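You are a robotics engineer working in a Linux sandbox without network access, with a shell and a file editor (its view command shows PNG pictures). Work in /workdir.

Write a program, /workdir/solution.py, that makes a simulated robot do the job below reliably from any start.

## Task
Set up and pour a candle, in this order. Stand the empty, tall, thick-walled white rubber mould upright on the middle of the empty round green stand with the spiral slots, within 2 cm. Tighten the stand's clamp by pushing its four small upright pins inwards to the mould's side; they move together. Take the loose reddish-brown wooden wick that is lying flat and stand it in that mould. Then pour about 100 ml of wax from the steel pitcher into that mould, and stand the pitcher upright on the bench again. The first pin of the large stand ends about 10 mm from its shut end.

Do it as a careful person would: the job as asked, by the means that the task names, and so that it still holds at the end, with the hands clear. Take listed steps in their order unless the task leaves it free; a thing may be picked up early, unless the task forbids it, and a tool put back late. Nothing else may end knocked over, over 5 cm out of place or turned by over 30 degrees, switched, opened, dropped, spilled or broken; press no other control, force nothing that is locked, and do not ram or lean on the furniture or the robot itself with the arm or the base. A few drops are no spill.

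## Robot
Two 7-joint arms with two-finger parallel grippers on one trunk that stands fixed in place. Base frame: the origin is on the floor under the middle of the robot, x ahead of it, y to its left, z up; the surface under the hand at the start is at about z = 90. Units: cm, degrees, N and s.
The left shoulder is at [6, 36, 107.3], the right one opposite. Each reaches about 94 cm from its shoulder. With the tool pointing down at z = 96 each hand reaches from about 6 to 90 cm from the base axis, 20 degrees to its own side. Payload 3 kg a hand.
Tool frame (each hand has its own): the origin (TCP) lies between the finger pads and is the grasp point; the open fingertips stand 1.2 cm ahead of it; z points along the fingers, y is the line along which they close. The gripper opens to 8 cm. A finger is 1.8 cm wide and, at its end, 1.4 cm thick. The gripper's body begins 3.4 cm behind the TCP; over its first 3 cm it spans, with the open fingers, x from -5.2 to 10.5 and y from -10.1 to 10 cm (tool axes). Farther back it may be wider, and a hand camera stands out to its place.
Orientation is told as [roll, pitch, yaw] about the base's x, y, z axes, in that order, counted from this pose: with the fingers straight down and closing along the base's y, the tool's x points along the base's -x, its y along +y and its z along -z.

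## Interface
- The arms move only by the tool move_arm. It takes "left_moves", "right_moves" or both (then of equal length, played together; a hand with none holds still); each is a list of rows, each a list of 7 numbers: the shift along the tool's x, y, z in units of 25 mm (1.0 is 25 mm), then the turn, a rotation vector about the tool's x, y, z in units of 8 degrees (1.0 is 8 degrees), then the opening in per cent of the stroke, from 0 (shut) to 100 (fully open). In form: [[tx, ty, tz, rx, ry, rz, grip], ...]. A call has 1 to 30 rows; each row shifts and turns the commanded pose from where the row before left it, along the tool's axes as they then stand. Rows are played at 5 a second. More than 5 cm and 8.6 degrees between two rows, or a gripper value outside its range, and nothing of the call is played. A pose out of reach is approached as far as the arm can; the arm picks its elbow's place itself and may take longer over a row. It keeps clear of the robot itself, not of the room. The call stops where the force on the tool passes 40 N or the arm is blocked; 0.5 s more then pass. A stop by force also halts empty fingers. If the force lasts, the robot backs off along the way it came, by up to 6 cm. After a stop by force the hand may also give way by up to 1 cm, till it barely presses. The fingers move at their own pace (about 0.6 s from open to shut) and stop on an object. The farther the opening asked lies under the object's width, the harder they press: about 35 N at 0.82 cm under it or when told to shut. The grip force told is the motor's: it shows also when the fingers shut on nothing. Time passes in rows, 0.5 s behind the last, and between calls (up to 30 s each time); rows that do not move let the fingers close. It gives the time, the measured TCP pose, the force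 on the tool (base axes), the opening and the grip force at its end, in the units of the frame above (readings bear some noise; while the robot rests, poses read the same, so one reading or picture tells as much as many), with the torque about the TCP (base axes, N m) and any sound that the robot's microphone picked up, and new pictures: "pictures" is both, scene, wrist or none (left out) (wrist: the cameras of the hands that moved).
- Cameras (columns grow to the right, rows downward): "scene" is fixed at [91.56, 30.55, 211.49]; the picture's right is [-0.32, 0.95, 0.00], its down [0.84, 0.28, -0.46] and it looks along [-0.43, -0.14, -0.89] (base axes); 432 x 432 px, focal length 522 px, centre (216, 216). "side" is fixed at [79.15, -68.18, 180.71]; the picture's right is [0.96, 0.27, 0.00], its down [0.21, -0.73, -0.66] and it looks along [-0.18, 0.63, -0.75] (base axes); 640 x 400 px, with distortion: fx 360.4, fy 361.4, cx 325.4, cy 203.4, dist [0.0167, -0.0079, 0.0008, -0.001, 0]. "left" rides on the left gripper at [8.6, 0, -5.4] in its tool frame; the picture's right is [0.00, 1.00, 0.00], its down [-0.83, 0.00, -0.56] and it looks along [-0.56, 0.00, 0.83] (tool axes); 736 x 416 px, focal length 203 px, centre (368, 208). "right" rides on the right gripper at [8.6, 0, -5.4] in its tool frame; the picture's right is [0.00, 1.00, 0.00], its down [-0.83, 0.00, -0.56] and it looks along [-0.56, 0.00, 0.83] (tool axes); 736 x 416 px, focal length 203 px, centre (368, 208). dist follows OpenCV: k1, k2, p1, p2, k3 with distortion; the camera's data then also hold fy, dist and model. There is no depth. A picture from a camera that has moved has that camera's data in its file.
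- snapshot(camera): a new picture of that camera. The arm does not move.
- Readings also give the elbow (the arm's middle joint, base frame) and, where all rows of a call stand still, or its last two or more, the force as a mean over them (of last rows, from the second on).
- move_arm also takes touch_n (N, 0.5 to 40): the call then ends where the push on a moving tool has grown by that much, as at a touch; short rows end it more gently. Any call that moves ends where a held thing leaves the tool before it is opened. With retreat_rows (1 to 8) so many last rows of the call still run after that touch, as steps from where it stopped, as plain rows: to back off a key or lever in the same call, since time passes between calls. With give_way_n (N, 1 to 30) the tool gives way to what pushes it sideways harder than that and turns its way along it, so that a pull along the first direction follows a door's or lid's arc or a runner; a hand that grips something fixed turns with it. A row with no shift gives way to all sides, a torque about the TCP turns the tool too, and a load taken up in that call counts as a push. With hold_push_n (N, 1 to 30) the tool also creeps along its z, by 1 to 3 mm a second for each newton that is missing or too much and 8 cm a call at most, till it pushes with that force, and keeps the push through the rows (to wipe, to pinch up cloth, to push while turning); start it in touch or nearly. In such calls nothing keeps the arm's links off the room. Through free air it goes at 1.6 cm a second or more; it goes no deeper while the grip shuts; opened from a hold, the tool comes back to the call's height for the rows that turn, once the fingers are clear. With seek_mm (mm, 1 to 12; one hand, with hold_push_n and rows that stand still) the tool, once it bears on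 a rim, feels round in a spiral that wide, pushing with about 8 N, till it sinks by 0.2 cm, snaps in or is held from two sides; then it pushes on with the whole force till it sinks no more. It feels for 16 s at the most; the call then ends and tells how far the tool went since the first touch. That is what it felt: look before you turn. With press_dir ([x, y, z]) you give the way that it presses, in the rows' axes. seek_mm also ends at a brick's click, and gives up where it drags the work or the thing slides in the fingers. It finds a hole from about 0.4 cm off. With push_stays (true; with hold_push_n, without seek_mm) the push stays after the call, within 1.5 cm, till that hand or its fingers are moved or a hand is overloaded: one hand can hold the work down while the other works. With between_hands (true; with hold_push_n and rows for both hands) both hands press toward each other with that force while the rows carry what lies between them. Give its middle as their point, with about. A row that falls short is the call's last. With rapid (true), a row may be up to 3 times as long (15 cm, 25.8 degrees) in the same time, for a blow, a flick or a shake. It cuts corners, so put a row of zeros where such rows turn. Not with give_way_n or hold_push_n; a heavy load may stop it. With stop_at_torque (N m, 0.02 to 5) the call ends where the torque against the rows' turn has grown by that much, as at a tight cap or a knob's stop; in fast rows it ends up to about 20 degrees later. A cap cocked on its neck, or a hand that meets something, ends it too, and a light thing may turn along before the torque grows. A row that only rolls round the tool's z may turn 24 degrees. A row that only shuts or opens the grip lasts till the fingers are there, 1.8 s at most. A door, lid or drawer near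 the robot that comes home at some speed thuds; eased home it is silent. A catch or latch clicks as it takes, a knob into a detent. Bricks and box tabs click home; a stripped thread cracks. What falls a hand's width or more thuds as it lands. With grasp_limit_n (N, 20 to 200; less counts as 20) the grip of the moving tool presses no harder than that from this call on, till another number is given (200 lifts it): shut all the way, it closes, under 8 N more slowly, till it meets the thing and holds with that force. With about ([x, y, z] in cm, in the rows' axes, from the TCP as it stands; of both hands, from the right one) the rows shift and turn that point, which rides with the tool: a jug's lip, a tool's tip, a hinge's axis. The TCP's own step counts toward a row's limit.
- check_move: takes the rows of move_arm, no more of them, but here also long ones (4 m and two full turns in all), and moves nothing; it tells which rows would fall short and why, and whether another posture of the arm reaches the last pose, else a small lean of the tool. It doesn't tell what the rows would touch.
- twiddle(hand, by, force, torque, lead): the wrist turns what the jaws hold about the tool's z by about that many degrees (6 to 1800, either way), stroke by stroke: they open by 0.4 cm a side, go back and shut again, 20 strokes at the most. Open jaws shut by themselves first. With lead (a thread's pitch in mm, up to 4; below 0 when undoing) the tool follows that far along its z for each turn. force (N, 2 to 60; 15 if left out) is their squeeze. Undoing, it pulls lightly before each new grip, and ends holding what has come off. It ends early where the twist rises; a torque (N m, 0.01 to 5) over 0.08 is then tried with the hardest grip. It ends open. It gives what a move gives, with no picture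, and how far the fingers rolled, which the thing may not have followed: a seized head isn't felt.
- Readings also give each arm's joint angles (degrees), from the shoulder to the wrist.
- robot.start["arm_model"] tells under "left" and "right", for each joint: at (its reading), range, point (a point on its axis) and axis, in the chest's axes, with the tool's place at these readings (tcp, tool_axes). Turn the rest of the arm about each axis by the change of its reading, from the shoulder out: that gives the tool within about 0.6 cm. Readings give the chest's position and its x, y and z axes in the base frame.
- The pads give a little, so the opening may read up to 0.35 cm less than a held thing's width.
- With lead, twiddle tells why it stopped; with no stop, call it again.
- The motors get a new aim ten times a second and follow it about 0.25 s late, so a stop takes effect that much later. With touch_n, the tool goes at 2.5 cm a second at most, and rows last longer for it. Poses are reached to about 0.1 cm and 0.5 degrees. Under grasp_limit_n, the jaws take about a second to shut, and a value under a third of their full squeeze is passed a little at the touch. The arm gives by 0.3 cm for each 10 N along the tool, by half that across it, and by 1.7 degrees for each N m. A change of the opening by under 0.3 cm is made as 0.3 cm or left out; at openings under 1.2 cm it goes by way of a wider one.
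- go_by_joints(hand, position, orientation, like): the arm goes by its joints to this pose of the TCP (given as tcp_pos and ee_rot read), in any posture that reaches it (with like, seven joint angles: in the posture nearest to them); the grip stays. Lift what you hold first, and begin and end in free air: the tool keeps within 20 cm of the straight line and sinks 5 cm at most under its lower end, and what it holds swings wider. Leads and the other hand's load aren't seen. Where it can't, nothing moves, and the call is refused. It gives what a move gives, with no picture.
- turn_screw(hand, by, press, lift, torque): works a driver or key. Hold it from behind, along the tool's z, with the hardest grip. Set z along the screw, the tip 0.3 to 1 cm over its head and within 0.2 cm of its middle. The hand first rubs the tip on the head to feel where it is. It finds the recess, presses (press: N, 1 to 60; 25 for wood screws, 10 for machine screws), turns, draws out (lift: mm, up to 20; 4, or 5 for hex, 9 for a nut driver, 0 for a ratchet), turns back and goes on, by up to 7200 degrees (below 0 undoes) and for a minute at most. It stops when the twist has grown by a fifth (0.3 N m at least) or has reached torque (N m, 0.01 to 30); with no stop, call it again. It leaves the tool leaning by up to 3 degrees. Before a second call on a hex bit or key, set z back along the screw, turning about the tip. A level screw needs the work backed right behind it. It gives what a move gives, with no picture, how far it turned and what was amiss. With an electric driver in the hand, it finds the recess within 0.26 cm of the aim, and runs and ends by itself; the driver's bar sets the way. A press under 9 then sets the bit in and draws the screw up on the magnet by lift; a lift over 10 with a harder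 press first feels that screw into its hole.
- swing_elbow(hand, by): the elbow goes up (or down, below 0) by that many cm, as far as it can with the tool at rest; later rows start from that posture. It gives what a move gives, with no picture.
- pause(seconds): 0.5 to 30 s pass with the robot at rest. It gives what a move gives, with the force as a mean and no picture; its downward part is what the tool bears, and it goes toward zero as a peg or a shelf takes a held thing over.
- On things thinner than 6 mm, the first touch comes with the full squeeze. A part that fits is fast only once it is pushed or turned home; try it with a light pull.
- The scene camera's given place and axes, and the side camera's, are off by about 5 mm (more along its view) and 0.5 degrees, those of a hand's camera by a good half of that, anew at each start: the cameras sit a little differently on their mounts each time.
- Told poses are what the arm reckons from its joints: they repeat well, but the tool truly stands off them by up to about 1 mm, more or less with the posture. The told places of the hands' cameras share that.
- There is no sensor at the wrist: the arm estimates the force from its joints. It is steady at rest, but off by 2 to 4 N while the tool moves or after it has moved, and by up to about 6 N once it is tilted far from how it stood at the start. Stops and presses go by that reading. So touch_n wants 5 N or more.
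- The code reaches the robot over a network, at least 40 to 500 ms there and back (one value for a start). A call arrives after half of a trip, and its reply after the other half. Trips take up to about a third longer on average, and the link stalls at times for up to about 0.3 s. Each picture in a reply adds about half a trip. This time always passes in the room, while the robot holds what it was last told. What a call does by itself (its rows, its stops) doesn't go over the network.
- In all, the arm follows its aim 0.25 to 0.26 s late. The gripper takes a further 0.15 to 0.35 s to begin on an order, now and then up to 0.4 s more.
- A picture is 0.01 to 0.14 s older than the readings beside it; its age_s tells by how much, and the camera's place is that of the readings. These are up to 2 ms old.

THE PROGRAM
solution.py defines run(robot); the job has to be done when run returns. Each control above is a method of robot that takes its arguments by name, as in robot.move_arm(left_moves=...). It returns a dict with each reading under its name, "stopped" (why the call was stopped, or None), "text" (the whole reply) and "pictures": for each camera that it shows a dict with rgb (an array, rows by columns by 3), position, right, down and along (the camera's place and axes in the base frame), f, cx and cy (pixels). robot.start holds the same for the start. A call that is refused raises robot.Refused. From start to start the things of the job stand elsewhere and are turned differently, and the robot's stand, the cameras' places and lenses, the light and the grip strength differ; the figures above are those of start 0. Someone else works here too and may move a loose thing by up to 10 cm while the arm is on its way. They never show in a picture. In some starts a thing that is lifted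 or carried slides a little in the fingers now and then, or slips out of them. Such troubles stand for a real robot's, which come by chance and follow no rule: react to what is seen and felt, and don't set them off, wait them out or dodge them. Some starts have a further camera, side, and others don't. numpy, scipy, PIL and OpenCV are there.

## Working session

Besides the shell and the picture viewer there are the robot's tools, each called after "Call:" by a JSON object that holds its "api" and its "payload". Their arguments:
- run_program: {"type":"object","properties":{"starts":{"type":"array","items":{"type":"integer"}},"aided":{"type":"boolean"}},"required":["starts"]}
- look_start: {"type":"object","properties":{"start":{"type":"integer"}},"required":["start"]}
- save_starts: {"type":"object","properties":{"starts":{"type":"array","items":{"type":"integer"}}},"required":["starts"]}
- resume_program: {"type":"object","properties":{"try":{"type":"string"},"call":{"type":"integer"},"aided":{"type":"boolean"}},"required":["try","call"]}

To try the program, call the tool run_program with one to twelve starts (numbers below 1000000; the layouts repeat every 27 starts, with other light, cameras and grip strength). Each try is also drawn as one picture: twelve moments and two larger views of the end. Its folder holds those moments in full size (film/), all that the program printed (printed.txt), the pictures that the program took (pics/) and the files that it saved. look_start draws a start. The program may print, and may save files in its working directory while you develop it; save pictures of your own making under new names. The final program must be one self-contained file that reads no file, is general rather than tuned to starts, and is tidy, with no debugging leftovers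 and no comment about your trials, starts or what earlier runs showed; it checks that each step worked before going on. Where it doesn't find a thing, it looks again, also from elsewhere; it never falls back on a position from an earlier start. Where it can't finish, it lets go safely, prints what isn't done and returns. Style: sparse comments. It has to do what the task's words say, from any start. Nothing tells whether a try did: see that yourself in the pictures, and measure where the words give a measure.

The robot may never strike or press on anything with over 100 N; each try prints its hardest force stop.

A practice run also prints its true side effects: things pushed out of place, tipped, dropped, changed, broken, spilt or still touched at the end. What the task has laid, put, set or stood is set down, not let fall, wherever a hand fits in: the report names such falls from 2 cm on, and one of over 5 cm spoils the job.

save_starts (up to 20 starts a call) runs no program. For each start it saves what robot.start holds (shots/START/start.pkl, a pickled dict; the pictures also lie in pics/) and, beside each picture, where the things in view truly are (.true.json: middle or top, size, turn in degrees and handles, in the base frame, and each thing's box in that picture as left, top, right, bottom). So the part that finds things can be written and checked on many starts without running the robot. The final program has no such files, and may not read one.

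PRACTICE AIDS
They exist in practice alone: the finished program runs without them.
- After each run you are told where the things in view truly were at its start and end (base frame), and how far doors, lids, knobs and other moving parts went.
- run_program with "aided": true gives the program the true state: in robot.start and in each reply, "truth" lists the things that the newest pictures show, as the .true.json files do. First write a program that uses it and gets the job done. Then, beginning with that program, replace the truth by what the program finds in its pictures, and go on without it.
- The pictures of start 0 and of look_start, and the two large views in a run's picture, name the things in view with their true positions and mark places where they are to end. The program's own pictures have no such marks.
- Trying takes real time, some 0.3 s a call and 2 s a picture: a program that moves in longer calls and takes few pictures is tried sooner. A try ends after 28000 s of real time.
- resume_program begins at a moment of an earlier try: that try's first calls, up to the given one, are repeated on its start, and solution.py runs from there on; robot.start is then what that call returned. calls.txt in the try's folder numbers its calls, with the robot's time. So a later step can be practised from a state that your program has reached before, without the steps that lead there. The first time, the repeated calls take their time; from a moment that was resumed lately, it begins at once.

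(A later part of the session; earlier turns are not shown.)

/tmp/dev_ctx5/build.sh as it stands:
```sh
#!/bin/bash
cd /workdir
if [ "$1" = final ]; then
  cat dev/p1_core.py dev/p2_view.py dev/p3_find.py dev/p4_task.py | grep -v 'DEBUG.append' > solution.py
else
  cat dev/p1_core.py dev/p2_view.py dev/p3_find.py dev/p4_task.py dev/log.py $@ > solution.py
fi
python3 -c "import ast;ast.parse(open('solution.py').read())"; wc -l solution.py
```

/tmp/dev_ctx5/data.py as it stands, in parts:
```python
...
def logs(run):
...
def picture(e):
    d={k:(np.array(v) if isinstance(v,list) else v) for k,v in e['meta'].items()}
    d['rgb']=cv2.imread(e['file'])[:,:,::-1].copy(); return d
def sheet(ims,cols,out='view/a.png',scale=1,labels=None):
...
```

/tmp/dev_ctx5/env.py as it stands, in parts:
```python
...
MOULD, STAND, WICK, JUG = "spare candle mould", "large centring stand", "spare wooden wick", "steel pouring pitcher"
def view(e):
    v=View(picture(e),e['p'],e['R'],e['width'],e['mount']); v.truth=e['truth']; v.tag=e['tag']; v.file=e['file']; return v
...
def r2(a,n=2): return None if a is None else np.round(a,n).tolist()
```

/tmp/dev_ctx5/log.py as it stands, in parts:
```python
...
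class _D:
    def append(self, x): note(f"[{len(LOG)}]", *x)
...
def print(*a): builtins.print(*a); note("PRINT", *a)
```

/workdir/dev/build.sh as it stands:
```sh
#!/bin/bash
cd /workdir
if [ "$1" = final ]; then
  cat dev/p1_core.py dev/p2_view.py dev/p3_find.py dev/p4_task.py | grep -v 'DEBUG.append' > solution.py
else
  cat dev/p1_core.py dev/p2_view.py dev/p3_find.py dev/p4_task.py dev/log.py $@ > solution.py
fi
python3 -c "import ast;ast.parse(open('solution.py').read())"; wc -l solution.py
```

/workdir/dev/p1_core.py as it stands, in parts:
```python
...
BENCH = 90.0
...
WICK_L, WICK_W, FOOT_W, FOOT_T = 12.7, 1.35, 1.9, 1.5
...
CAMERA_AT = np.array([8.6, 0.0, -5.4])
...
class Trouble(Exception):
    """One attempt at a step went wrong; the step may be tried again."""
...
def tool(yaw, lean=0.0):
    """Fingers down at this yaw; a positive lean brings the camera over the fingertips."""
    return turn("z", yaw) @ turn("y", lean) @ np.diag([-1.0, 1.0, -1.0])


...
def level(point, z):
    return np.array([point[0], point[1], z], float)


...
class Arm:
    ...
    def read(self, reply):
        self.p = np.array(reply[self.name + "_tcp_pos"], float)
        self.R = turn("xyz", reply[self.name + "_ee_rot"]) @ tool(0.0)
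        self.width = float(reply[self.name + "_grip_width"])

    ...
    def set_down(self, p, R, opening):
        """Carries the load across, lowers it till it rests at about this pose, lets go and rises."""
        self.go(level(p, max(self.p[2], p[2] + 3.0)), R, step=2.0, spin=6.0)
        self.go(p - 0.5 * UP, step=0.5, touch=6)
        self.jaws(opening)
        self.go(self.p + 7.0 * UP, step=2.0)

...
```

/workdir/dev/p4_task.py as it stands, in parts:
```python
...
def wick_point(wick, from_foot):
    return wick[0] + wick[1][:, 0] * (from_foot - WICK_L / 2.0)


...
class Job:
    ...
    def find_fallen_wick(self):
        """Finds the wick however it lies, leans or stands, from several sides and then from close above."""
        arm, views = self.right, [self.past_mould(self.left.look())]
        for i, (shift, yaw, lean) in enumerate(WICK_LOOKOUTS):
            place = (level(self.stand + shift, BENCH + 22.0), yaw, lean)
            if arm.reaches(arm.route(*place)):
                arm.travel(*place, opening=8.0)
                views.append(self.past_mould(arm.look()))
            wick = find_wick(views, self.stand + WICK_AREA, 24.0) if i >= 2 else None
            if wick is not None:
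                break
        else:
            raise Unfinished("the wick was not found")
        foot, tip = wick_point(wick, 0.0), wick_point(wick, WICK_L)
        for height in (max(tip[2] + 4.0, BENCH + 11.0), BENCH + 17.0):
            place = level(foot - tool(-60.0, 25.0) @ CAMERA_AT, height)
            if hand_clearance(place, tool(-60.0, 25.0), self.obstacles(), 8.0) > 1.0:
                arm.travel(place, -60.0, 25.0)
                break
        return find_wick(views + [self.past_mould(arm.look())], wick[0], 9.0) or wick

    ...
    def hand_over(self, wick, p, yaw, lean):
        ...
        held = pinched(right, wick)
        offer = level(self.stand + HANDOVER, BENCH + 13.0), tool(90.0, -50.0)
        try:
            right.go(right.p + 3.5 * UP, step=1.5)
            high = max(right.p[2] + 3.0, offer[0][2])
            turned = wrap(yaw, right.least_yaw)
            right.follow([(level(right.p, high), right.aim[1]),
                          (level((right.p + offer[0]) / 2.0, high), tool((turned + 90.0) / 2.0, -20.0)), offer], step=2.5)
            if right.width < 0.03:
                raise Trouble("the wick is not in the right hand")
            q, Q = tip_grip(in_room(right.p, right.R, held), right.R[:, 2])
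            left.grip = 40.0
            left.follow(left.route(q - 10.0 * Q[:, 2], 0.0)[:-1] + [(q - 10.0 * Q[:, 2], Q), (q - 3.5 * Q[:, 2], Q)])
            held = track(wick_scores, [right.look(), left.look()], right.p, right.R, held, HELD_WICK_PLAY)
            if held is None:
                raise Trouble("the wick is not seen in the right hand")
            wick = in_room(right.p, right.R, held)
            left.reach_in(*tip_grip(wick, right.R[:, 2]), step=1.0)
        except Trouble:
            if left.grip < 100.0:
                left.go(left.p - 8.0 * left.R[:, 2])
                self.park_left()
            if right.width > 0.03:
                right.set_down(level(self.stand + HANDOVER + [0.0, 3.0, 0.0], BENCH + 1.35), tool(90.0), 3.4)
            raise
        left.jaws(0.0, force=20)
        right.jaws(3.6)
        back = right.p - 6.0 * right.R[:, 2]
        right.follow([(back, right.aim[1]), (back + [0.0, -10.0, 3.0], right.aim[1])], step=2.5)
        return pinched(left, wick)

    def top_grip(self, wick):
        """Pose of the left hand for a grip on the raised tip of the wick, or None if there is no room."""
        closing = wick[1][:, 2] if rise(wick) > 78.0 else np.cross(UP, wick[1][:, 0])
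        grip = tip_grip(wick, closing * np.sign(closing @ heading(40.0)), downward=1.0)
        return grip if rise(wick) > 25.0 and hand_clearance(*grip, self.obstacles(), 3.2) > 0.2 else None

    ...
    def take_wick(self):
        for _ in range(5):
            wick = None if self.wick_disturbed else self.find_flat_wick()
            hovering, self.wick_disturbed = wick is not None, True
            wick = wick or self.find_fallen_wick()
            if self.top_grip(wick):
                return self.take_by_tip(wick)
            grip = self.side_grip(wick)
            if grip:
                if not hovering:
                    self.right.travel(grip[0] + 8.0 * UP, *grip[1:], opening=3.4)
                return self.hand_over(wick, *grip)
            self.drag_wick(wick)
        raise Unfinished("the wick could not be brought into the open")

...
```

```bash
cd /workdir; for s in 20 21 22; do echo == $s; cut -c1-220 runs/024_start$s/dev.txt | grep -E 'FAULT|PRINT|NEAR|wic' | head -60; done
```

```text
== 20
[16] wick [45.0, -2.7, 90.4, 89.7, -3.0, 0.0] [0.86, 0.69]
[17] wick [45.0, -2.7, 90.4, 89.9, -3.0, 0.0] [0.92, 0.74]
PRINT hand_over [45.0, -2.7, 90.4] [0.0, 1.0, -0.05] true ([45.0, -2.6, 90.4], 0.0, 93)
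FAULT wick_right 3/3 ([45.0, -2.7, 90.4], 0.0, 93) width 0.0
PRINT again: injected slip
[21] wick [44.9, -2.6, 90.3, 90.0, -3.4, -16.0] [0.84, 0.78]
[22] wick [44.9, -2.7, 90.3, 89.9, -3.5, 1.3] [0.84, 0.79]
PRINT hand_over [44.9, -2.7, 90.3] [0.0, 1.0, -0.06] true ([45.0, -2.7, 90.4], 0.0, 93)
FAULT wick_right 3/11 ([45.2, -2.5, 90.4], 0.0, 93) width 0.0
PRINT again: injected slip
[26] wick [45.2, -2.5, 90.3, 90.1, -3.4, -9.7] [0.84, 0.77]
[27] wick [45.1, -2.4, 90.2, 90.0, -2.5, -13.2] [0.79, 0.85]
PRINT hand_over [45.1, -2.4, 90.2] [0.0, 1.0, -0.04] true ([45.2, -2.5, 90.4], 0.0, 93)
[29] track wic [0.42, -0.01, -0.37, -0.15, 1.12, -0.09] 0.55
FAULT wick_left 14/16 ([54.7, 4.6, 98.4], 0.0, 0) width 0.0
[31] track wic [0.28, 0.01, 0.51, -0.44, 0.3, 0.07] 0.02
PRINT again: the wick is not in the left hand
[35] wick [54.7, 4.7, 98.3, 49.4, 89.5, 77.4] [0.75, 0.56]
[36] wick [54.7, 4.7, 99.8, -2.4, 88.2, -46.6] [0.63, 0.45]
PRINT take_by_tip [54.7, 4.7, 99.8] [0.03, -0.0, 1.0] true ([54.7, 4.6, 98.4], 0.0, 0)
FAULT wick_left 26/28 ([55.0, 4.6, 98.4], 179.0, 0) width 0.0
[38] track wic [0.12, -0.0, 1.19, -0.13, -0.74, 0.09] 0.02
PRINT again: the wick is not in the left hand
[42] wick [54.9, 4.5, 98.3, 172.7, 90.4, -57.1] [0.75, 0.55]
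[43] wick [54.9, 4.6, 98.1, 2.7, 87.9, -71.8] [0.68, 0.47]
PRINT take_by_tip [54.9, 4.6, 98.1] [0.04, 0.0, 1.0] true ([55.0, 4.6, 98.4], 179.0, 0)
FAULT wick_left 4/9 ([56.2, 4.8, 98.5], -174.0, 0) width 0.0
[45] track wic [-0.37, 0.04, 0.44, -0.52, -5.5, -0.0] -0.03
PRINT again: the wick is not in the left hand
[49] wick [56.2, 4.8, 98.3, -91.8, 89.9, 24.8] [0.74, 0.55]
[50] wick [56.1, 4.9, 98.4, -10.2, 88.0, -58.0] [0.69, 0.49]
PRINT take_by_tip [56.1, 4.9, 98.4] [0.03, -0.01, 1.0] true ([56.2, 4.8, 98.4], -174.0, 0)
FAULT wick_left 5/9 ([52.6, 6.3, 98.3], 165.0, 25) width 0.0
[52] track wic [0.21, -0.0, 0.63, 0.13, 1.1, 0.03] -0.12
PRINT again: the wick is not in the left hand
[56] wick [52.5, 6.2, 98.4, 166.0, 64.2, 63.6] [0.73, 0.52]
[57] wick [52.6, 6.2, 98.2, 166.5, 65.6, 40.5] [0.57, 0.37]
PRINT take_by_tip [52.6, 6.2, 98.2] [-0.4, 0.1, 0.91] true ([52.6, 6.3, 98.3], 165.0, 25)
[59] track wic [0.06, 0.03, -0.07, 0.12, -0.07, 0.1] 0.6
[61] track wic [0.07, 0.17, 0.02, 0.39, -0.36, 2.75] 0.54
PRINT Done; about 0 ml poured.
== 21
[16] wick [45.1, -7.8, 90.4, 89.7, -3.0, 0.0] [0.86, 0.7]
[17] wick [45.0, -7.8, 90.4, 89.8, -3.0, 0.0] [0.92, 0.73]
PRINT hand_over [45.0, -7.8, 90.4] [0.0, 1.0, -0.05] true ([45.0, -7.6, 90.4], 0.0, 93)
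[19] track wic [-0.56, -0.02, -0.03, -0.55, 0.64, -0.51] 0.62
FAULT wick_left 8/14 ([50.7, -18.5, 90.4], 0.0, 93) width 0.0
[21] track wic [0.47, -0.01, 0.17, 0.12, 9.57, -0.01] -0.08
PRINT again: the wick is not in the left hand
[25] wick [50.6, -18.6, 90.1, -90.1, -2.9, 39.9] [0.79, 0.74]
[26] wick [50.6, -18.5, 90.1, 269.8, -2.1, 31.5] [0.75, 0.8]
PRINT hand_over [50.6, -18.5, 90.1] [-0.0, -1.0, -0.04] true ([50.7, -18.5, 90.4], 0.0, 93)
FAULT wick_right 2/3 ([50.8, -18.4, 90.4], 1.0, 93) width 0.0
PRINT again: injected slip
[30] wick [50.7, -18.4, 90.3, -89.8, -1.6, -34.6] [0.79, 0.74]
[31] wick [50.7, -18.4, 90.4, 270.4, -2.3, -27.0] [0.76, 0.8]
PRINT hand_over [50.7, -18.4, 90.4] [0.01, -1.0, -0.04] true ([50.8, -18.4, 90.4], 1.0, 93)
FAULT wick_right 27/28 ([48.9, -16.8, 90.8], -23.0, 91) width 0.0
PRINT again: injected slip
[35] wick [48.9, -16.9, 90.9, 156.4, -1.1, -82.5] [0.59, 0.56]
[36] wick [48.9, -16.8, 90.9, 156.6, -1.0, -89.5] [0.54, 0.5]
PRINT hand_over [48.9, -16.8, 90.9] [-0.92, 0.4, -0.02] true ([48.9, -16.8, 90.8], -23.0, 91)
PRINT again: the wick is not in the right hand
[42] wick [48.4, -8.5, 90.9, 98.9, -0.6, 96.3] [0.48, 0.38]
[43] wick [48.4, -8.5, 90.9, 98.8, -0.9, -87.5] [0.38, 0.47]
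PRINT hand_over [48.4, -8.5, 90.9] [-0.15, 0.99, -0.02] true ([48.5, -8.3, 90.8], 99.0, 91)
PRINT again: the wick is not in the right hand
[47] wick [49.3, -7.4, 91.2, 89.4, 5.0, 15.6] [0.79, 0.69]
[48] wick [49.3, -7.3, 91.2, 89.4, 6.3, -14.3] [0.8, 0.74]
PRINT hand_over [49.3, -7.3, 91.2] [0.01, 0.99, 0.11] true ([43.6, -7.2, 90.4], 163.0, 93)
PRINT again: the wick is not in the right hand
[52] wick [40.5, -7.1, 90.4, 65.7, -3.3, -27.3] [0.74, 0.81]
[53] wick [40.6, -7.0, 90.4, 65.8, -3.0, -27.2] [0.82, 0.76]
PRINT hand_over [40.6, -7.0, 90.4] [0.41, 0.91, -0.05] true ([40.6, -6.9, 90.4], 156.0, 93)
[55] track wic [-0.23, 0.02, -0.11, 0.17, 0.94, 0.07] 0.57
FAULT wick_left 1/15 ([58.1, -25.3, 90.8], 144.0, 91) width 0.0
[57] track wic [0.51, 0.01, 0.11, -0.41, 9.33, 0.15] -0.09
PRINT again: the wick is not in the left hand
[61] wick [58.0, -25.4, 90.9, -36.3, -0.2, 82.8] [0.54, 0.47]
[62] wick [58.0, -25.4, 90.9, -36.3, -0.7, 83.2] [0.47, 0.41]
PRINT hand_over [58.0, -25.4, 90.9] [0.81, -0.59, -0.01] true ([58.1, -25.3, 90.8], 144.0, 91)
PRINT again: the wick is not in the right hand
[66] wick [48.6, -8.8, 90.3, 154.9, -1.9, -4.8] [0.76, 0.8]
[67] wick [48.6, -8.7, 90.2, 154.7, -2.3, -35.2] [0.81, 0.77]
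PRINT drag_wick [48.6, -8.7, 90.2] [-0.9, 0.43, -0.04] true ([48.6, -8.6, 90.4], -115.0, 93)
[71] wick [48.2, -9.5, 90.4, 148.5, -3.6, -40.9] [0.78, 0.83]
[72] wick [48.2, -9.5, 90.3, 149.1, -2.4, -31.7] [0.83, 0.79]
PRINT drag_wick [48.2, -9.5, 90.3] [-0.86, 0.51, -0.04] true ([48.3, -9.4, 90.4], -121.0, 93)
[76] wick [46.9, -13.0, 90.5, 130.0, -3.0, -25.6] [0.84, 0.8]
[77] wick [46.9, -13.0, 90.4, 130.4, -1.3, -34.4] [0.8, 0.85]
PRINT hand_over [46.9, -13.0, 90.4] [-0.65, 0.76, -0.02] true ([47.0, -12.9, 90.4], -140.0, 93)
[79] track wic [0.09, 0.01, -0.29, -0.37, 1.96, 0.74] 0.61
FAULT wick_left 8/16 ([51.0, -11.9, 96.4], -180.0, 1) width 0.0
[81] track wic [0.25, 0.01, 0.33, 0.14, 10.77, -0.05] -0.09
PRINT again: the wick is not in the left hand
[85] wick [51.1, -12.0, 96.5, -85.9, 90.4, -19.7] [0.77, 0.5]
[86] wick [51.1, -11.9, 96.5, 43.8, 90.6, 28.7] [0.72, 0.45]
PRINT take_by_tip [51.1, -11.9, 96.5] [-0.01, -0.01, 1.0] true ([51.1, -11.9, 96.3], 180.0, 0)
FAULT wick_left 5/14 ([61.1, -13.5, 90.8], -9.0, 91) width 0.0
[88] track wic [0.12, 0.0, 0.4, 0.17, 10.96, -0.01] -0.08
PRINT again: the wick is not in the left hand
PRINT Stopped, because 10 times. Not done: standing the wick in the mould; pouring and putting the pitcher back; the last check.
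== 22
[16] wick [45.1, -7.6, 90.4, 89.8, -3.0, 0.0] [0.88, 0.72]
[17] wick [45.0, -7.7, 90.4, 89.9, -3.0, 0.0] [0.93, 0.74]
PRINT hand_over [45.0, -7.7, 90.4] [0.0, 1.0, -0.05] true ([45.0, -7.6, 90.4], 0.0, 93)
[19] track wic [-0.25, -0.02, 0.09, 0.14, 0.38, -0.13] 0.53
FAULT wick_left 15/15 ([55.0, 0.1, 98.4], 0.0, 0) width 0.0
[21] track wic [0.02, -0.02, 0.82, 0.5, 0.32, -0.05] 0.08
PRINT again: the wick is not in the left hand
[25] wick [55.1, -0.0, 98.4, 117.8, 89.7, 8.6] [0.76, 0.57]
[26] wick [55.1, 0.0, 100.1, 101.0, 90.2, -30.6] [0.6, 0.46]
PRINT take_by_tip [55.1, 0.0, 100.1] [0.0, -0.0, 1.0] true ([55.0, 0.1, 98.4], 0.0, 0)
FAULT wick_left 5/8 ([55.3, 0.0, 98.4], -2.0, 0) width 0.0
[28] track wic [0.01, -0.04, 0.85, 1.24, -0.99, 0.06] 0.02
PRINT again: the wick is not in the left hand
[32] wick [55.3, -0.1, 98.3, -0.1, 90.1, -57.4] [0.77, 0.57]
[33] wick [55.3, -0.1, 99.1, 1.1, 90.8, -85.8] [0.66, 0.53]
PRINT take_by_tip [55.3, -0.1, 99.1] [-0.01, -0.0, 1.0] true ([55.3, 0.0, 98.4], -2.0, 0)
FAULT wick_left 5/5 ([55.3, 0.2, 98.4], 0.0, 0) width 0.0
[35] track wic [-0.09, -0.01, 1.03, 0.47, -0.75, -0.22] 0.07
PRINT again: the wick is not in the left hand
[39] wick [55.3, 0.1, 98.4, 0.9, 90.0, -55.6] [0.76, 0.57]
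[40] wick [55.3, 0.1, 98.4, 4.0, 89.6, -58.4] [0.75, 0.51]
PRINT take_by_tip [55.3, 0.1, 98.4] [0.01, 0.0, 1.0] true ([55.3, 0.2, 98.4], 0.0, 0)
FAULT wick_left 7/11 ([54.9, -0.1, 98.4], 10.0, 0) width 0.0
[42] track wic [-0.1, -0.04, 0.88, 1.3, 1.4, 0.12] 0.12
PRINT again: the wick is not in the left hand
[46] wick [54.9, -0.2, 98.4, 84.1, 89.8, 30.7] [0.75, 0.56]
[47] wick [55.0, -0.2, 98.9, 87.7, 90.2, 35.5] [0.63, 0.5]
PRINT take_by_tip [55.0, -0.2, 98.9] [-0.0, -0.0, 1.0] true ([54.9, -0.1, 98.4], 10.0, 0)
[49] track wic [0.32, -0.01, 0.5, 0.08, 0.69, 0.29] 0.55
[51] track wic [-0.05, -0.09, -0.01, 1.21, 0.14, -2.47] 0.6
PRINT Done; about 0 ml poured.
```

```bash
cd /workdir; python3 - <<'E'
def sub(f,a,b):
    s=open(f).read(); assert s.count(a)==1,(f,a,s.count(a)); open(f,'w').write(s.replace(a,b))
P4='dev/p4_task.py'
sub(P4,'''        foot, tip = wick_point(wick, 0.0), wick_point(wick, WICK_L)
        for height in (max(tip[2] + 4.0, BENCH + 11.0), BENCH + 17.0):
            place = level(foot - tool(-60.0, 25.0) @ CAMERA_AT, height)
''','''        if self.top_grip(wick):
            return wick
        for height in (11.0, 17.0):
            place = level(wick_point(wick, 0.0) - tool(-60.0, 25.0) @ CAMERA_AT, BENCH + height)
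''')
sub(P4,'''            if right.width < 0.03:
                raise Trouble("the wick is not in the right hand")
''','')
sub(P4,'''            if right.width > 0.03:
                right.set_down(''','''            right.set_down(''')
E
sed -n '/def hand_over/,/def top_grip/p' dev/p4_task.py
cat > /tmp/cfg.py <<'E'
FAULTS=dict(mould=4, jug=2); CHANCE=dict(mould=0.7, jug=0.6); SEED=0; SKIP=()
E
dev/build.sh /tmp/cfg.py dev/fault.py
```

```text
    def hand_over(self, wick, p, yaw, lean):
        """The right hand lifts the lying wick and the left takes its tip. Returns its pose in the left hand."""
        right, left = self.right, self.left
        right.reach_in(p + 1.5 * UP, tool(yaw, lean))
        right.go(p, step=0.5, touch=6)
        right.jaws(0.0, force=20)
        held = pinched(right, wick)
        offer = level(self.stand + HANDOVER, BENCH + 13.0), tool(90.0, -50.0)
        try:
            right.go(right.p + 3.5 * UP, step=1.5)
            high = max(right.p[2] + 3.0, offer[0][2])
            turned = wrap(yaw, right.least_yaw)
            right.follow([(level(right.p, high), right.aim[1]),
                          (level((right.p + offer[0]) / 2.0, high), tool((turned + 90.0) / 2.0, -20.0)), offer], step=2.5)
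            q, Q = tip_grip(in_room(right.p, right.R, held), right.R[:, 2])
            left.grip = 40.0
            left.follow(left.route(q - 10.0 * Q[:, 2], 0.0)[:-1] + [(q - 10.0 * Q[:, 2], Q), (q - 3.5 * Q[:, 2], Q)])
            held = track(wick_scores, [right.look(), left.look()], right.p, right.R, held, HELD_WICK_PLAY)
            if held is None:
                raise Trouble("the wick is not seen in the right hand")
            wick = in_room(right.p, right.R, held)
            left.reach_in(*tip_grip(wick, right.R[:, 2]), step=1.0)
        except Trouble:
            if left.grip < 100.0:
                left.go(left.p - 8.0 * left.R[:, 2])
                self.park_left()
            right.set_down(level(self.stand + HANDOVER + [0.0, 3.0, 0.0], BENCH + 1.35), tool(90.0), 3.4)
            raise
        left.jaws(0.0, force=20)
        right.jaws(3.6)
        back = right.p - 6.0 * right.R[:, 2]
        right.follow([(back, right.aim[1]), (back + [0.0, -10.0, 3.0], right.aim[1])], step=2.5)
        return pinched(left, wick)

    def top_grip(self, wick):
1412 solution.py
```

Call:
{"api": "run_program", "payload": {"starts": [26,27,28], "aided": true}}

```text
start 26: the program ran to its end; ended at 353 s after 255 calls; force stops 0; side effects: none; picture: runs/025_start26/film.png
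truly, at the start (base frame, cm): spare candle mould middle [57.7, -22.0, 93.5], turned 89.0 degrees; large centring stand top [55.0, 0.0, 91.5], turned -95.0 degrees; first pin of the large stand middle [55.0, -5.6, 91.9], slid to -0.5 (shut -0.6, open 1.9); spare wooden wick middle [45.0, -7.6, 90.4], turned 0.0 degrees; steel pouring pitcher middle [40.1, 39.0, 96.0], turned 71.0 degrees; bench casting area top [73.5, 0.0, 90.0], turned -90.0 degrees; third pin of the large stand middle [55.0, 5.6, 91.9], slid to -0.5 (shut -0.6, open 1.9); fourth pin of the large stand middle [49.4, 0.0, 91.9], slid to -0.5 (shut -0.6, open 1.9); large stand spiral plate middle [55.0, -0.1, 91.2], turned to -14.0 degrees (shut -14.0, open 51.0); second pin of the large stand middle [60.6, 0.0, 91.9], slid to -0.5 (shut -0.6, open 1.9); large centring stand middle [55.0, 0.0, 90.4], turned -90.0 degrees; flat disc casting middle [75.2, -10.9, 91.2], turned -90.0 degrees; large flat lid mould middle [75.2, -10.9, 90.7], turned -90.0 degrees; thank-you card middle [65.5, 27.5, 90.0], turned -96.0 degrees; vibrating plate middle [72.0, -56.0, 98.9], slid to 0.0 (shut -0.2, open 0.5); small flat lid mould middle [72.3, 12.0, 90.5], turned -90.0 degrees
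truly, at the end (base frame, cm): spare candle mould middle [55.0, 0.2, 95.0], turned -143.0 degrees; large centring stand top [55.0, 0.2, 91.5], turned -69.0 degrees; first pin of the large stand middle [55.0, -4.5, 91.9], slid to 0.44 (shut -0.6, open 1.9); spare wooden wick middle [54.9, 0.2, 98.4], turned 0.0 degrees; steel pouring pitcher middle [52.6, 21.2, 96.0], turned -180.0 degrees; bench casting area top [73.5, 0.0, 90.0], turned -90.0 degrees; second pin of the large stand middle [59.7, 0.2, 91.9], slid to 0.44 (shut -0.6, open 1.9); fourth pin of the large stand middle [50.3, 0.2, 91.9], slid to 0.44 (shut -0.6, open 1.9); large stand spiral plate middle [55.1, 0.2, 91.2], turned to 12.2 degrees (shut -14.0, open 51.0); large centring stand middle [55.0, 0.2, 90.4], turned -91.0 degrees; flat disc casting middle [75.2, -10.9, 91.2], turned -90.0 degrees; large flat lid mould middle [75.2, -10.9, 90.7], turned -90.0 degrees; third pin of the large stand middle [55.1, 4.9, 91.9], slid to 0.44 (shut -0.6, open 1.9); flat pot lid middle [71.8, 0.5, 90.3], turned -90.0 degrees; ink pad middle [64.9, 40.5, 90.7], turned -90.0 degrees; thank-you card middle [65.7, 27.4, 90.0], turned -95.0 degrees
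truly, parts that move: first pin of the large stand slides from -6 (shut) to 19 (open) mm: -5 at the start, -5 to 4.4 on the way, 4.4 at the end; third pin of the large stand slides from -6 (shut) to 19 (open) mm: -5 at the start, -5 to 4.4 on the way, 4.4 at the end; fourth pin of the large stand slides from -6 (shut) to 19 (open) mm: -5 at the start, -5 to 4.4 on the way, 4.4 at the end; large stand spiral plate turns from -14 (shut) to 51 (open) degrees: -14 at the start, -14 to 12.2 on the way, 12.2 at the end; second pin of the large stand slides from -6 (shut) to 19 (open) mm: -5 at the start, -5 to 4.4 on the way, 4.4 at the end; vibrating plate slides from -2 (shut) to 5 (open) mm: 0 at the start, 0 to 0 on the way, 0 at the end; ink pad lid turns from 0 (shut) to 180 (open) degrees: 180 at the start, 180 to 180 on the way, 180 at the end; vibrator switch turns from 0 (shut) to 50 (open) degrees: -0 at the start, -0 to -0 on the way, -0 at the end
Done; about 101 ml poured.

start 27: the program ran to its end; ended at 568 s after 310 calls; force stops 0; side effects: none; picture: runs/025_start27/film.png
truly, at the start (base frame, cm): spare candle mould middle [60.6, -15.2, 93.5], turned 174.0 degrees; large centring stand top [50.0, 10.0, 91.5], turned -95.0 degrees; first pin of the large stand middle [50.0, 4.3, 91.9], slid to -0.5 (shut -0.6, open 1.9); spare wooden wick middle [40.0, 2.4, 90.4], turned 0.0 degrees; steel pouring pitcher middle [41.4, 45.1, 96.0], turned -75.0 degrees; bench casting area top [68.5, 10.0, 90.0], turned -90.0 degrees; third pin of the large stand middle [50.0, 15.6, 91.9], slid to -0.5 (shut -0.6, open 1.9); vibrating plate middle [67.0, -46.0, 98.9], slid to 0.0 (shut -0.2, open 0.5); fourth pin of the large stand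 middle [44.4, 10.0, 91.9], slid to -0.5 (shut -0.6, open 1.9); second pin of the large stand middle [55.6, 9.9, 91.9], slid to -0.5 (shut -0.6, open 1.9); large stand spiral plate middle [50.0, 9.9, 91.2], turned to -14.0 degrees (shut -14.0, open 51.0); large centring stand middle [50.0, 10.0, 90.4], turned -90.0 degrees; thank-you card middle [60.5, 37.5, 90.0], turned -96.0 degrees; small flat lid mould middle [67.3, 22.0, 90.5], turned -90.0 degrees; vibrator switch middle [57.5, -47.0, 92.9], turned to -0.0 degrees (shut 0.0, open 50.0); vibrating table middle [67.0, -46.0, 93.5], turned -90.0 degrees
truly, at the end (base frame, cm): spare candle mould middle [49.7, 10.4, 95.0], turned -51.0 degrees; large centring stand top [49.7, 10.4, 91.5], turned -70.0 degrees; first pin of the large stand middle [49.6, 5.7, 91.9], slid to 0.45 (shut -0.6, open 1.9); spare wooden wick middle [49.7, 10.4, 98.4], turned 0.0 degrees; steel pouring pitcher middle [46.9, 33.1, 96.0], turned -177.0 degrees; bench casting area top [68.5, 10.0, 90.0], turned -90.0 degrees; second pin of the large stand middle [54.4, 10.3, 91.9], slid to 0.45 (shut -0.6, open 1.9); large stand spiral plate middle [49.8, 10.4, 91.2], turned to 12.5 degrees (shut -14.0, open 51.0); fourth pin of the large stand middle [45.0, 10.6, 91.9], slid to 0.45 (shut -0.6, open 1.9); large centring stand middle [49.7, 10.4, 90.4], turned -92.0 degrees; flat disc casting middle [70.2, -0.9, 91.2], turned -90.0 degrees; large flat lid mould middle [70.2, -0.9, 90.7], turned -90.0 degrees; third pin of the large stand middle [49.9, 15.1, 91.9], slid to 0.45 (shut -0.6, open 1.9); flat pot lid middle [66.8, 10.5, 90.3], turned -90.0 degrees; ink pad middle [59.9, 50.5, 90.7], turned -90.0 degrees; thank-you card middle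 [61.2, 37.6, 90.0], turned -89.0 degrees
truly, parts that move: first pin of the large stand slides from -6 (shut) to 19 (open) mm: -5 at the start, -5 to 4.5 on the way, 4.5 at the end; third pin of the large stand slides from -6 (shut) to 19 (open) mm: -5 at the start, -5 to 4.5 on the way, 4.5 at the end; vibrating plate slides from -2 (shut) to 5 (open) mm: 0 at the start, 0 to 0 on the way, 0 at the end; fourth pin of the large stand slides from -6 (shut) to 19 (open) mm: -5 at the start, -5 to 4.5 on the way, 4.5 at the end; second pin of the large stand slides from -6 (shut) to 19 (open) mm: -5 at the start, -5 to 4.5 on the way, 4.5 at the end; large stand spiral plate turns from -14 (shut) to 51 (open) degrees: -14 at the start, -14 to 12.5 on the way, 12.5 at the end; vibrator switch turns from 0 (shut) to 50 (open) degrees: -0 at the start, -0 to -0 on the way, -0 at the end; ink pad lid turns from 0 (shut) to 180 (open) degrees: 180 at the start, 180 to 180 on the way, 180 at the end
Done; about 100 ml poured.

start 28: the program ran to its end; ended at 376 s after 242 calls; force stops 0; side effects: none; picture: runs/025_start28/film.png
truly, at the start (base frame, cm): spare candle mould middle [59.0, -12.0, 93.5], turned -90.0 degrees; large centring stand top [55.0, 10.0, 91.5], turned -95.0 degrees; first pin of the large stand middle [55.0, 4.3, 91.9], slid to -0.5 (shut -0.6, open 1.9); spare wooden wick middle [45.0, 2.4, 90.4], turned 0.0 degrees; steel pouring pitcher middle [44.1, 37.6, 96.0], turned -142.0 degrees; bench casting area top [73.5, 10.0, 90.0], turned -90.0 degrees; flat disc casting middle [75.2, -0.9, 91.2], turned -90.0 degrees; large flat lid mould middle [75.2, -0.9, 90.7], turned -90.0 degrees; large finned lid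 mould middle [84.3, -11.7, 92.0], turned -98.0 degrees; thank-you card middle [65.5, 37.5, 90.0], turned -96.0 degrees; vibrating plate middle [72.0, -46.0, 98.9], slid to 0.0 (shut -0.2, open 0.5); third pin of the large stand middle [55.0, 15.6, 91.9], slid to -0.5 (shut -0.6, open 1.9); second pin of the large stand middle [60.6, 9.9, 91.9], slid to -0.5 (shut -0.6, open 1.9); small candle middle [78.8, 29.7, 93.3], turned 10.0 degrees; large stand spiral plate middle [55.0, 9.9, 91.2], turned to -14.0 degrees (shut -14.0, open 51.0); fourth pin of the large stand middle [49.4, 10.0, 91.9], slid to -0.5 (shut -0.6, open 1.9)
truly, at the end (base frame, cm): spare candle mould middle [55.0, 10.5, 95.0], turned 22.0 degrees; large centring stand top [55.0, 10.5, 91.5], turned -70.0 degrees; first pin of the large stand middle [55.0, 5.8, 91.9], slid to 0.41 (shut -0.6, open 1.9); spare wooden wick middle [55.0, 10.5, 98.4], turned 0.0 degrees; steel pouring pitcher middle [52.9, 29.8, 96.0], turned -178.0 degrees; bench casting area top [73.5, 10.0, 90.0], turned -90.0 degrees; fourth pin of the large stand middle [50.3, 10.5, 91.9], slid to 0.41 (shut -0.6, open 1.9); second pin of the large stand middle [59.8, 10.5, 91.9], slid to 0.41 (shut -0.6, open 1.9); large stand spiral plate middle [55.1, 10.5, 91.2], turned to 11.4 degrees (shut -14.0, open 51.0); large centring stand middle [55.0, 10.5, 90.4], turned -90.0 degrees; flat disc casting middle [75.2, -0.9, 91.2], turned -90.0 degrees; large flat lid mould middle [75.2, -0.9, 90.7], turned -90.0 degrees; third pin of the large stand middle [55.1, 15.3, 91.9], slid to 0.41 (shut -0.6, open 1.9); flat pot lid middle [71.8, 10.5, 90.3], turned -90.0 degrees; ink pad middle [64.9, 50.5, 90.7], turned -90.0 degrees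; thank-you card middle [65.5, 37.5, 90.0], turned -96.0 degrees
truly, parts that move: first pin of the large stand slides from -6 (shut) to 19 (open) mm: -5 at the start, -5 to 4.3 on the way, 4.1 at the end; vibrating plate slides from -2 (shut) to 5 (open) mm: 0 at the start, 0 to 0 on the way, 0 at the end; third pin of the large stand slides from -6 (shut) to 19 (open) mm: -5 at the start, -5 to 4.3 on the way, 4.1 at the end; second pin of the large stand slides from -6 (shut) to 19 (open) mm: -5 at the start, -5 to 4.3 on the way, 4.1 at the end; large stand spiral plate turns from -14 (shut) to 51 (open) degrees: -14 at the start, -14 to 11.8 on the way, 11.4 at the end; fourth pin of the large stand slides from -6 (shut) to 19 (open) mm: -5 at the start, -5 to 4.3 on the way, 4.1 at the end; ink pad lid turns from 0 (shut) to 180 (open) degrees: 180 at the start, 180 to 180 on the way, 180 at the end; vibrator switch turns from 0 (shut) to 50 (open) degrees: -0 at the start, -0 to -0 on the way, -0 at the end
Done; about 100 ml poured.
```

```bash
cd /workdir; for s in 26 27 28; do echo == $s; cut -c1-220 runs/025_start$s/dev.txt | grep -E 'FAULT|PRINT|NEAR|mould |jug|offset|held' | head -70; done
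```

```text
== 26
[4] jug [40.39, 40.05, 71.26] 0.87
[6] mould [([57.7, -22.1, 90.0], 0.69), ([56.4, -23.1, 90.0], 0.45)]
[7] mould [([57.7, -22.1, 90.0], 0.63)]
[8] held [-0.03, 0.01, -0.04] 0.59
[9] held [0.02, 0.04, -0.08] 0.63
FAULT mould 3/12 ([57.3, -17.8, 93.5], 105.0, 0) width 0.0
PRINT again: injected slip
[10] mould [([57.3, -17.9, 90.0], 0.67)]
[11] mould [([57.3, -17.9, 90.0], 0.6)]
[12] held [-0.0, -0.02, -0.03] 0.63
FAULT mould 2/3 ([57.2, -17.9, 93.5], 105.0, 0) width 0.74
PRINT again: injected slip
[13] mould [([57.3, -18.0, 90.0], 0.65)]
[14] mould [([57.3, -17.9, 90.0], 0.64)]
[15] held [0.06, 0.03, -0.01] 0.58
FAULT mould 2/3 ([57.3, -17.9, 93.5], 103.0, 0) width 0.74
PRINT again: injected slip
[16] mould [([57.3, -18.0, 90.0], 0.68)]
[17] mould [([57.3, -18.0, 90.0], 0.61)]
[18] held [-0.02, 0.01, -0.04] 0.63
[19] held [0.01, -0.03, -0.08] 0.62
[20] held [0.05, -0.02, -0.12] 0.65
[21] held [0.04, -0.01, -0.13] 0.6
[22] held [0.04, -0.01, -0.13] 0.66
[23] mould [([55.1, -0.0, 91.5], 0.71)]
[23] offset [0.02, 0.0, 0.0]
[24] mould [([55.0, -0.1, 91.5], 0.76)]
[25] mould [([55.0, 0.1, 91.5], 0.75)]
PRINT hand_over [45.0, -7.8, 90.4] [-0.0, 1.0, -0.05] true ([45.0, -7.6, 90.4], 0.0, 93)
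[34] mould [([55.0, 0.1, 91.5], 0.48)]
[35] jug [40.44, 40.03, 71.5] 0.92
[36] jug [40.51, 40.2, 72.24] 0.83
[37] track jug [0.08, 0.05, -0.12, -0.07, -0.02, -0.38] 0.76
[38] track jug [-0.01, 0.05, 0.26, 1.72, 0.89, -0.62] 0.73
FAULT jug 12/32 ([53.8, 31.0, 96.0], 104.0, 0) width 0.48
PRINT again: injected slip
[39] mould [([55.0, 0.1, 91.5], 0.49)]
[40] jug [53.54, 32.16, 102.19] 0.88
[41] jug [53.53, 32.11, 107.62] 0.92
[42] jug [53.52, 32.11, 107.04] 0.93
[43] track jug [0.07, -0.08, 0.01, -0.08, -0.32, -0.78] 0.77
[44] track jug [-0.08, 0.03, 0.32, 1.95, 3.55, 0.83] 0.75
FAULT jug 13/19 ([65.9, 18.8, 96.1], 159.0, 1) width 0.42
PRINT again: injected slip
[45] mould [([55.0, 0.1, 91.5], 0.51)]
[46] jug [65.18, 20.41, 134.84] 0.09
[47] jug [62.96, 18.8, 329.69] 0.25
[48] jug [65.22, 19.01, 160.62] 0.89
[49] jug [64.77, 19.14, 159.49] 0.91
[50] jug [64.72, 19.13, 159.65] 0.92
[51] track jug [-0.01, -0.17, 0.03, -0.5, -0.14, -0.28] 0.76
[52] track jug [0.13, -0.02, 0.24, 1.34, 3.22, -0.78] 0.77
[53] track jug [0.1, -0.03, 0.25, 1.55, 2.43, -0.75] 0.77
[81] jug [51.42, 21.11, 181.14] 0.94
PRINT Done; about 101 ml poured.
== 27
[4] jug [41.75, 44.03, 285.41] 0.93
[6] mould [([60.5, -15.1, 90.0], 0.66)]
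[7] mould [([60.5, -15.3, 90.0], 0.57)]
[8] held [0.07, -0.05, -0.09] 0.53
FAULT mould 3/3 ([60.2, -15.4, 93.5], 175.0, 0) width 0.0
PRINT again: injected slip
[9] mould [([60.0, -15.2, 90.0], 0.69)]
[10] mould [([60.0, -15.4, 90.0], 0.56)]
[11] held [0.06, -0.08, -0.09] 0.59
FAULT mould 3/3 ([60.3, -15.5, 93.5], 175.0, 0) width 0.0
PRINT again: injected slip
[12] mould [([60.2, -15.3, 90.0], 0.69)]
[13] mould [([60.2, -15.5, 90.0], 0.61)]
[14] held [0.06, 0.0, -0.0] 0.62
[15] held [-0.05, 0.02, -0.12] 0.58
FAULT mould 10/13 ([52.0, 3.9, 95.6], -168.0, 9) width 0.76
PRINT again: injected slip
[16] mould [([59.6, -15.1, 90.0], 0.68), ([58.7, -14.9, 90.0], 0.55)]
[17] mould [([59.6, -15.3, 90.0], 0.59), ([73.1, -9.7, 90.0], 0.38)]
[18] held [0.11, -0.09, -0.07] 0.59
FAULT mould 3/3 ([59.5, -15.5, 93.5], -166.0, 0) width 0.0
PRINT again: injected slip
[19] mould [([59.3, -15.4, 90.0], 0.66)]
[20] mould [([59.4, -15.5, 90.0], 0.6), ([73.3, -10.4, 90.0], 0.4)]
[21] held [0.04, -0.12, -0.06] 0.6
[22] held [0.01, -0.03, -0.08] 0.65
[23] held [-0.01, -0.04, -0.06] 0.6
[24] held [-0.01, -0.03, -0.07] 0.59
[25] held [0.0, -0.02, -0.07] 0.58
[26] mould [([49.6, 10.0, 91.5], 0.66)]
[26] offset [-0.05, -0.05, 0.0]
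[27] mould [([49.7, 10.2, 91.5], 0.78)]
[28] mould [([49.7, 10.5, 91.5], 0.77)]
PRINT hand_over [39.9, 2.2, 90.4] [-0.0, 1.0, -0.05] true ([40.0, 2.4, 90.4], 0.0, 93)
PRINT again: the wick is not in the left hand
PRINT hand_over [37.0, -4.2, 90.5] [-0.77, -0.64, -0.04] true ([37.0, -4.5, 90.4], 130.0, 93)
[46] mould [([49.7, 10.6, 91.5], 0.52)]
[47] jug [41.83, 43.98, 278.69] 0.9
[48] jug [41.77, 44.02, 285.21] 0.86
[49] jug [41.74, 44.08, 284.94] 0.86
[50] track jug [0.15, -0.0, -0.14, -0.28, -0.09, 1.62] 0.67
[51] track jug [-0.17, 0.23, 0.29, 0.32, 1.57, -0.52] 0.69
FAULT jug 31/31 ([59.9, 22.8, 97.0], -179.0, 5) width 3.84
PRINT again: injected slip
[52] mould [([49.6, 10.8, 91.5], 0.53)]
[53] jug [44.53, 35.89, 181.59] 0.94
[54] jug [44.59, 35.83, 182.47] 0.94
[55] track jug [0.13, 0.25, -0.22, -0.4, 0.34, -1.76] 0.69
[56] track jug [-0.22, 0.17, 0.31, 0.73, 3.2, 0.62] 0.69
FAULT jug 5/16 ([54.4, 33.0, 96.0], -179.0, 0) width 0.48
PRINT again: injected slip
[57] mould [([49.7, 10.6, 91.5], 0.55)]
[58] jug [53.98, 33.01, 180.96] 0.94
[59] jug [53.84, 32.96, 177.43] 0.91
[60] jug [53.83, 33.01, 177.5] 0.91
[61] track jug [0.04, 0.19, -0.23, -0.58, 0.64, -1.12] 0.69
[62] track jug [-0.15, 0.14, 0.34, 0.8, 3.17, -0.67] 0.7
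[63] track jug [-0.14, 0.13, 0.35, 0.75, 3.36, -1.0] 0.71
[92] jug [45.8, 33.03, 181.52] 0.95
PRINT Done; about 100 ml poured.
== 28
[4] jug [43.07, 36.8, 217.23] 0.94
[6] mould [([59.0, -12.0, 90.0], 0.65)]
[7] mould [([59.0, -12.0, 90.0], 0.6)]
[8] held [0.03, -0.03, -0.0] 0.63
FAULT mould 2/3 ([58.9, -12.0, 93.5], -90.0, 0) width 0.84
PRINT again: injected slip
[9] mould [([59.0, -12.0, 90.0], 0.66)]
[10] mould [([59.0, -12.0, 90.0], 0.62)]
[11] held [0.05, -0.05, 0.05] 0.64
FAULT mould 1/3 ([58.9, -12.0, 93.5], -90.0, 0) width 0.89
PRINT again: injected slip
[12] mould [([58.9, -11.9, 90.0], 0.63)]
[13] mould [([59.0, -11.9, 90.0], 0.64)]
[14] held [0.05, 0.01, -0.01] 0.59
FAULT mould 3/3 ([59.0, -11.9, 93.5], -90.0, 0) width 0.0
PRINT again: injected slip
[15] mould [([59.0, -11.9, 90.0], 0.62)]
[16] mould [([59.0, -11.9, 90.0], 0.62)]
[17] held [0.0, 0.01, -0.06] 0.63
[18] held [0.02, 0.01, -0.03] 0.63
[19] held [-0.03, -0.02, -0.02] 0.56
[20] held [-0.03, 0.01, -0.04] 0.55
[21] held [-0.03, -0.01, -0.01] 0.56
[22] mould [([55.0, 10.0, 91.5], 0.68)]
[22] offset [-0.02, -0.07, 0.0]
[23] mould [([55.0, 10.0, 91.5], 0.76)]
[24] mould [([55.0, 10.5, 91.5], 0.75)]
PRINT hand_over [45.0, 2.3, 90.4] [0.0, 1.0, -0.05] true ([45.0, 2.4, 90.4], 0.0, 93)
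[33] mould [([55.0, 10.6, 91.5], 0.51)]
[34] jug [43.18, 36.79, 217.48] 0.95
[35] jug [43.22, 36.86, 216.26] 0.95
[36] track jug [0.03, -0.24, -0.11, -1.25, -0.01, 1.62] 0.75
[37] track jug [0.16, 0.08, 0.45, 1.9, 4.11, -1.03] 0.71
[38] track jug [0.06, 0.07, 0.42, 2.53, 2.57, -0.62] 0.77
FAULT jug 4/20 ([64.7, 27.1, 96.0], -179.0, 0) width 0.48
PRINT again: injected slip
[61] mould [([55.0, 10.7, 91.5], 0.51)]
[62] jug [59.28, 23.0, 282.3] 0.08
[63] jug [61.71, 28.19, 296.49] 0.37
[64] jug [63.46, 27.22, 179.64] 0.9
[65] jug [63.63, 27.01, 179.84] 0.88
[66] track jug [-0.0, -0.19, -0.03, -0.41, -0.18, 1.22] 0.79
[67] track jug [0.16, 0.1, 0.34, 2.04, 3.09, -0.98] 0.77
FAULT jug 5/16 ([63.6, 28.6, 96.0], -177.0, 0) width 0.48
PRINT again: injected slip
[68] mould [([55.0, 10.6, 91.5], 0.47)]
[69] jug [57.17, 56.31, 114.77] 0.17
[70] jug [62.45, 28.58, 183.77] 0.89
[71] jug [62.58, 28.55, 181.26] 0.89
[72] track jug [-0.04, -0.19, -0.03, -0.55, 0.07, 1.01] 0.8
[73] track jug [0.11, 0.07, 0.37, 2.55, 2.61, -1.09] 0.77
[74] jug [51.72, 29.72, 181.44] 0.93
PRINT Done; about 100 ml poured.
```

```bash
cd /workdir; grep -n -E '^\[(29|3[0-9]|4[0-5])\]|PRINT' runs/025_start27/dev.txt | cut -c1-170 | sed -n 1,40p; cat > /tmp/a.py <<'E'
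exec(open('/workdir/dev/env.py').read())
L=logs('runs/025_start27')
ims=[];lab=[]
for i in (31,32,33,34):
    e=L[i-1] ; v=view(e); ims.append(v.picture['rgb']); lab.append(f"{i} {e['tag'][:30]} {r2(e['p'],0)}"); print(i,e['width'],e['truth'].get(WICK))
sheet(ims,2,labels=lab)
E
python3 /tmp/a.py
```

```text
9:PRINT again: injected slip
14:PRINT again: injected slip
20:PRINT again: injected slip
25:PRINT again: injected slip
48:[29] wick [39.8, 2.5, 90.4, 89.8, -3.0, 0.0] [0.87, 0.74]
49:[30] wick [39.9, 2.2, 90.4, 90.0, -3.0, 0.0] [0.92, 0.76]
50:PRINT hand_over [39.9, 2.2, 90.4] [-0.0, 1.0, -0.05] true ([40.0, 2.4, 90.4], 0.0, 93)
51:[32] track wic [-0.33, -0.03, 0.05, 0.31, 0.62, -0.29] 0.54
52:[34] track wic [-0.31, 0.02, -0.18, -0.3, 1.78, 0.02] -0.1
53:PRINT again: the wick is not in the left hand
54:[38] wick [37.0, -4.2, 90.5, 220.0, -2.2, 12.2] [0.76, 0.8]
55:[39] wick [37.0, -4.2, 90.5, -140.1, -2.3, 11.7] [0.81, 0.77]
56:PRINT hand_over [37.0, -4.2, 90.5] [-0.77, -0.64, -0.04] true ([37.0, -4.5, 90.4], 130.0, 93)
57:[41] track wic [-0.35, -0.02, 0.07, 0.08, 1.11, -0.09] 0.53
58:[43] track wic [-0.05, -0.01, 0.34, 0.01, -0.58, 0.08] 0.48
59:[45] track wic [0.02, -0.09, -0.01, -0.61, 0.35, 1.53] 0.47
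67:PRINT again: injected slip
74:PRINT again: injected slip
111:PRINT Done; about 100 ml poured.
31 1.36 {'name': 'spare wooden wick', 'centre': [45.7, -5.2, 105.3], 'size': [1.9, 1.5, 12.7], 'yaw': 1.0, 'tilt': 43, 'foot_top_z': [100.2, 110.5]}
32 3.22 {'name': 'spare wooden wick', 'centre': [45.7, -5.2, 105.3], 'size': [1.9, 1.5, 12.7], 'yaw': 1.0, 'tilt': 43, 'foot_top_z': [100.2, 110.5]}
33 0.08 {'name': 'spare wooden wick', 'centre': [37.0, -4.5, 90.4], 'size': [1.9, 1.5, 12.7], 'yaw': 130.0, 'tilt': 93, 'foot_top_z': [89.3, 91.5]}
34 8.0 {'name': 'spare wooden wick', 'centre': [37.0, -4.5, 90.4], 'size': [1.9, 1.5, 12.7], 'yaw': 130.0, 'tilt': 93, 'foot_top_z': [89.3, 91.5]}
```

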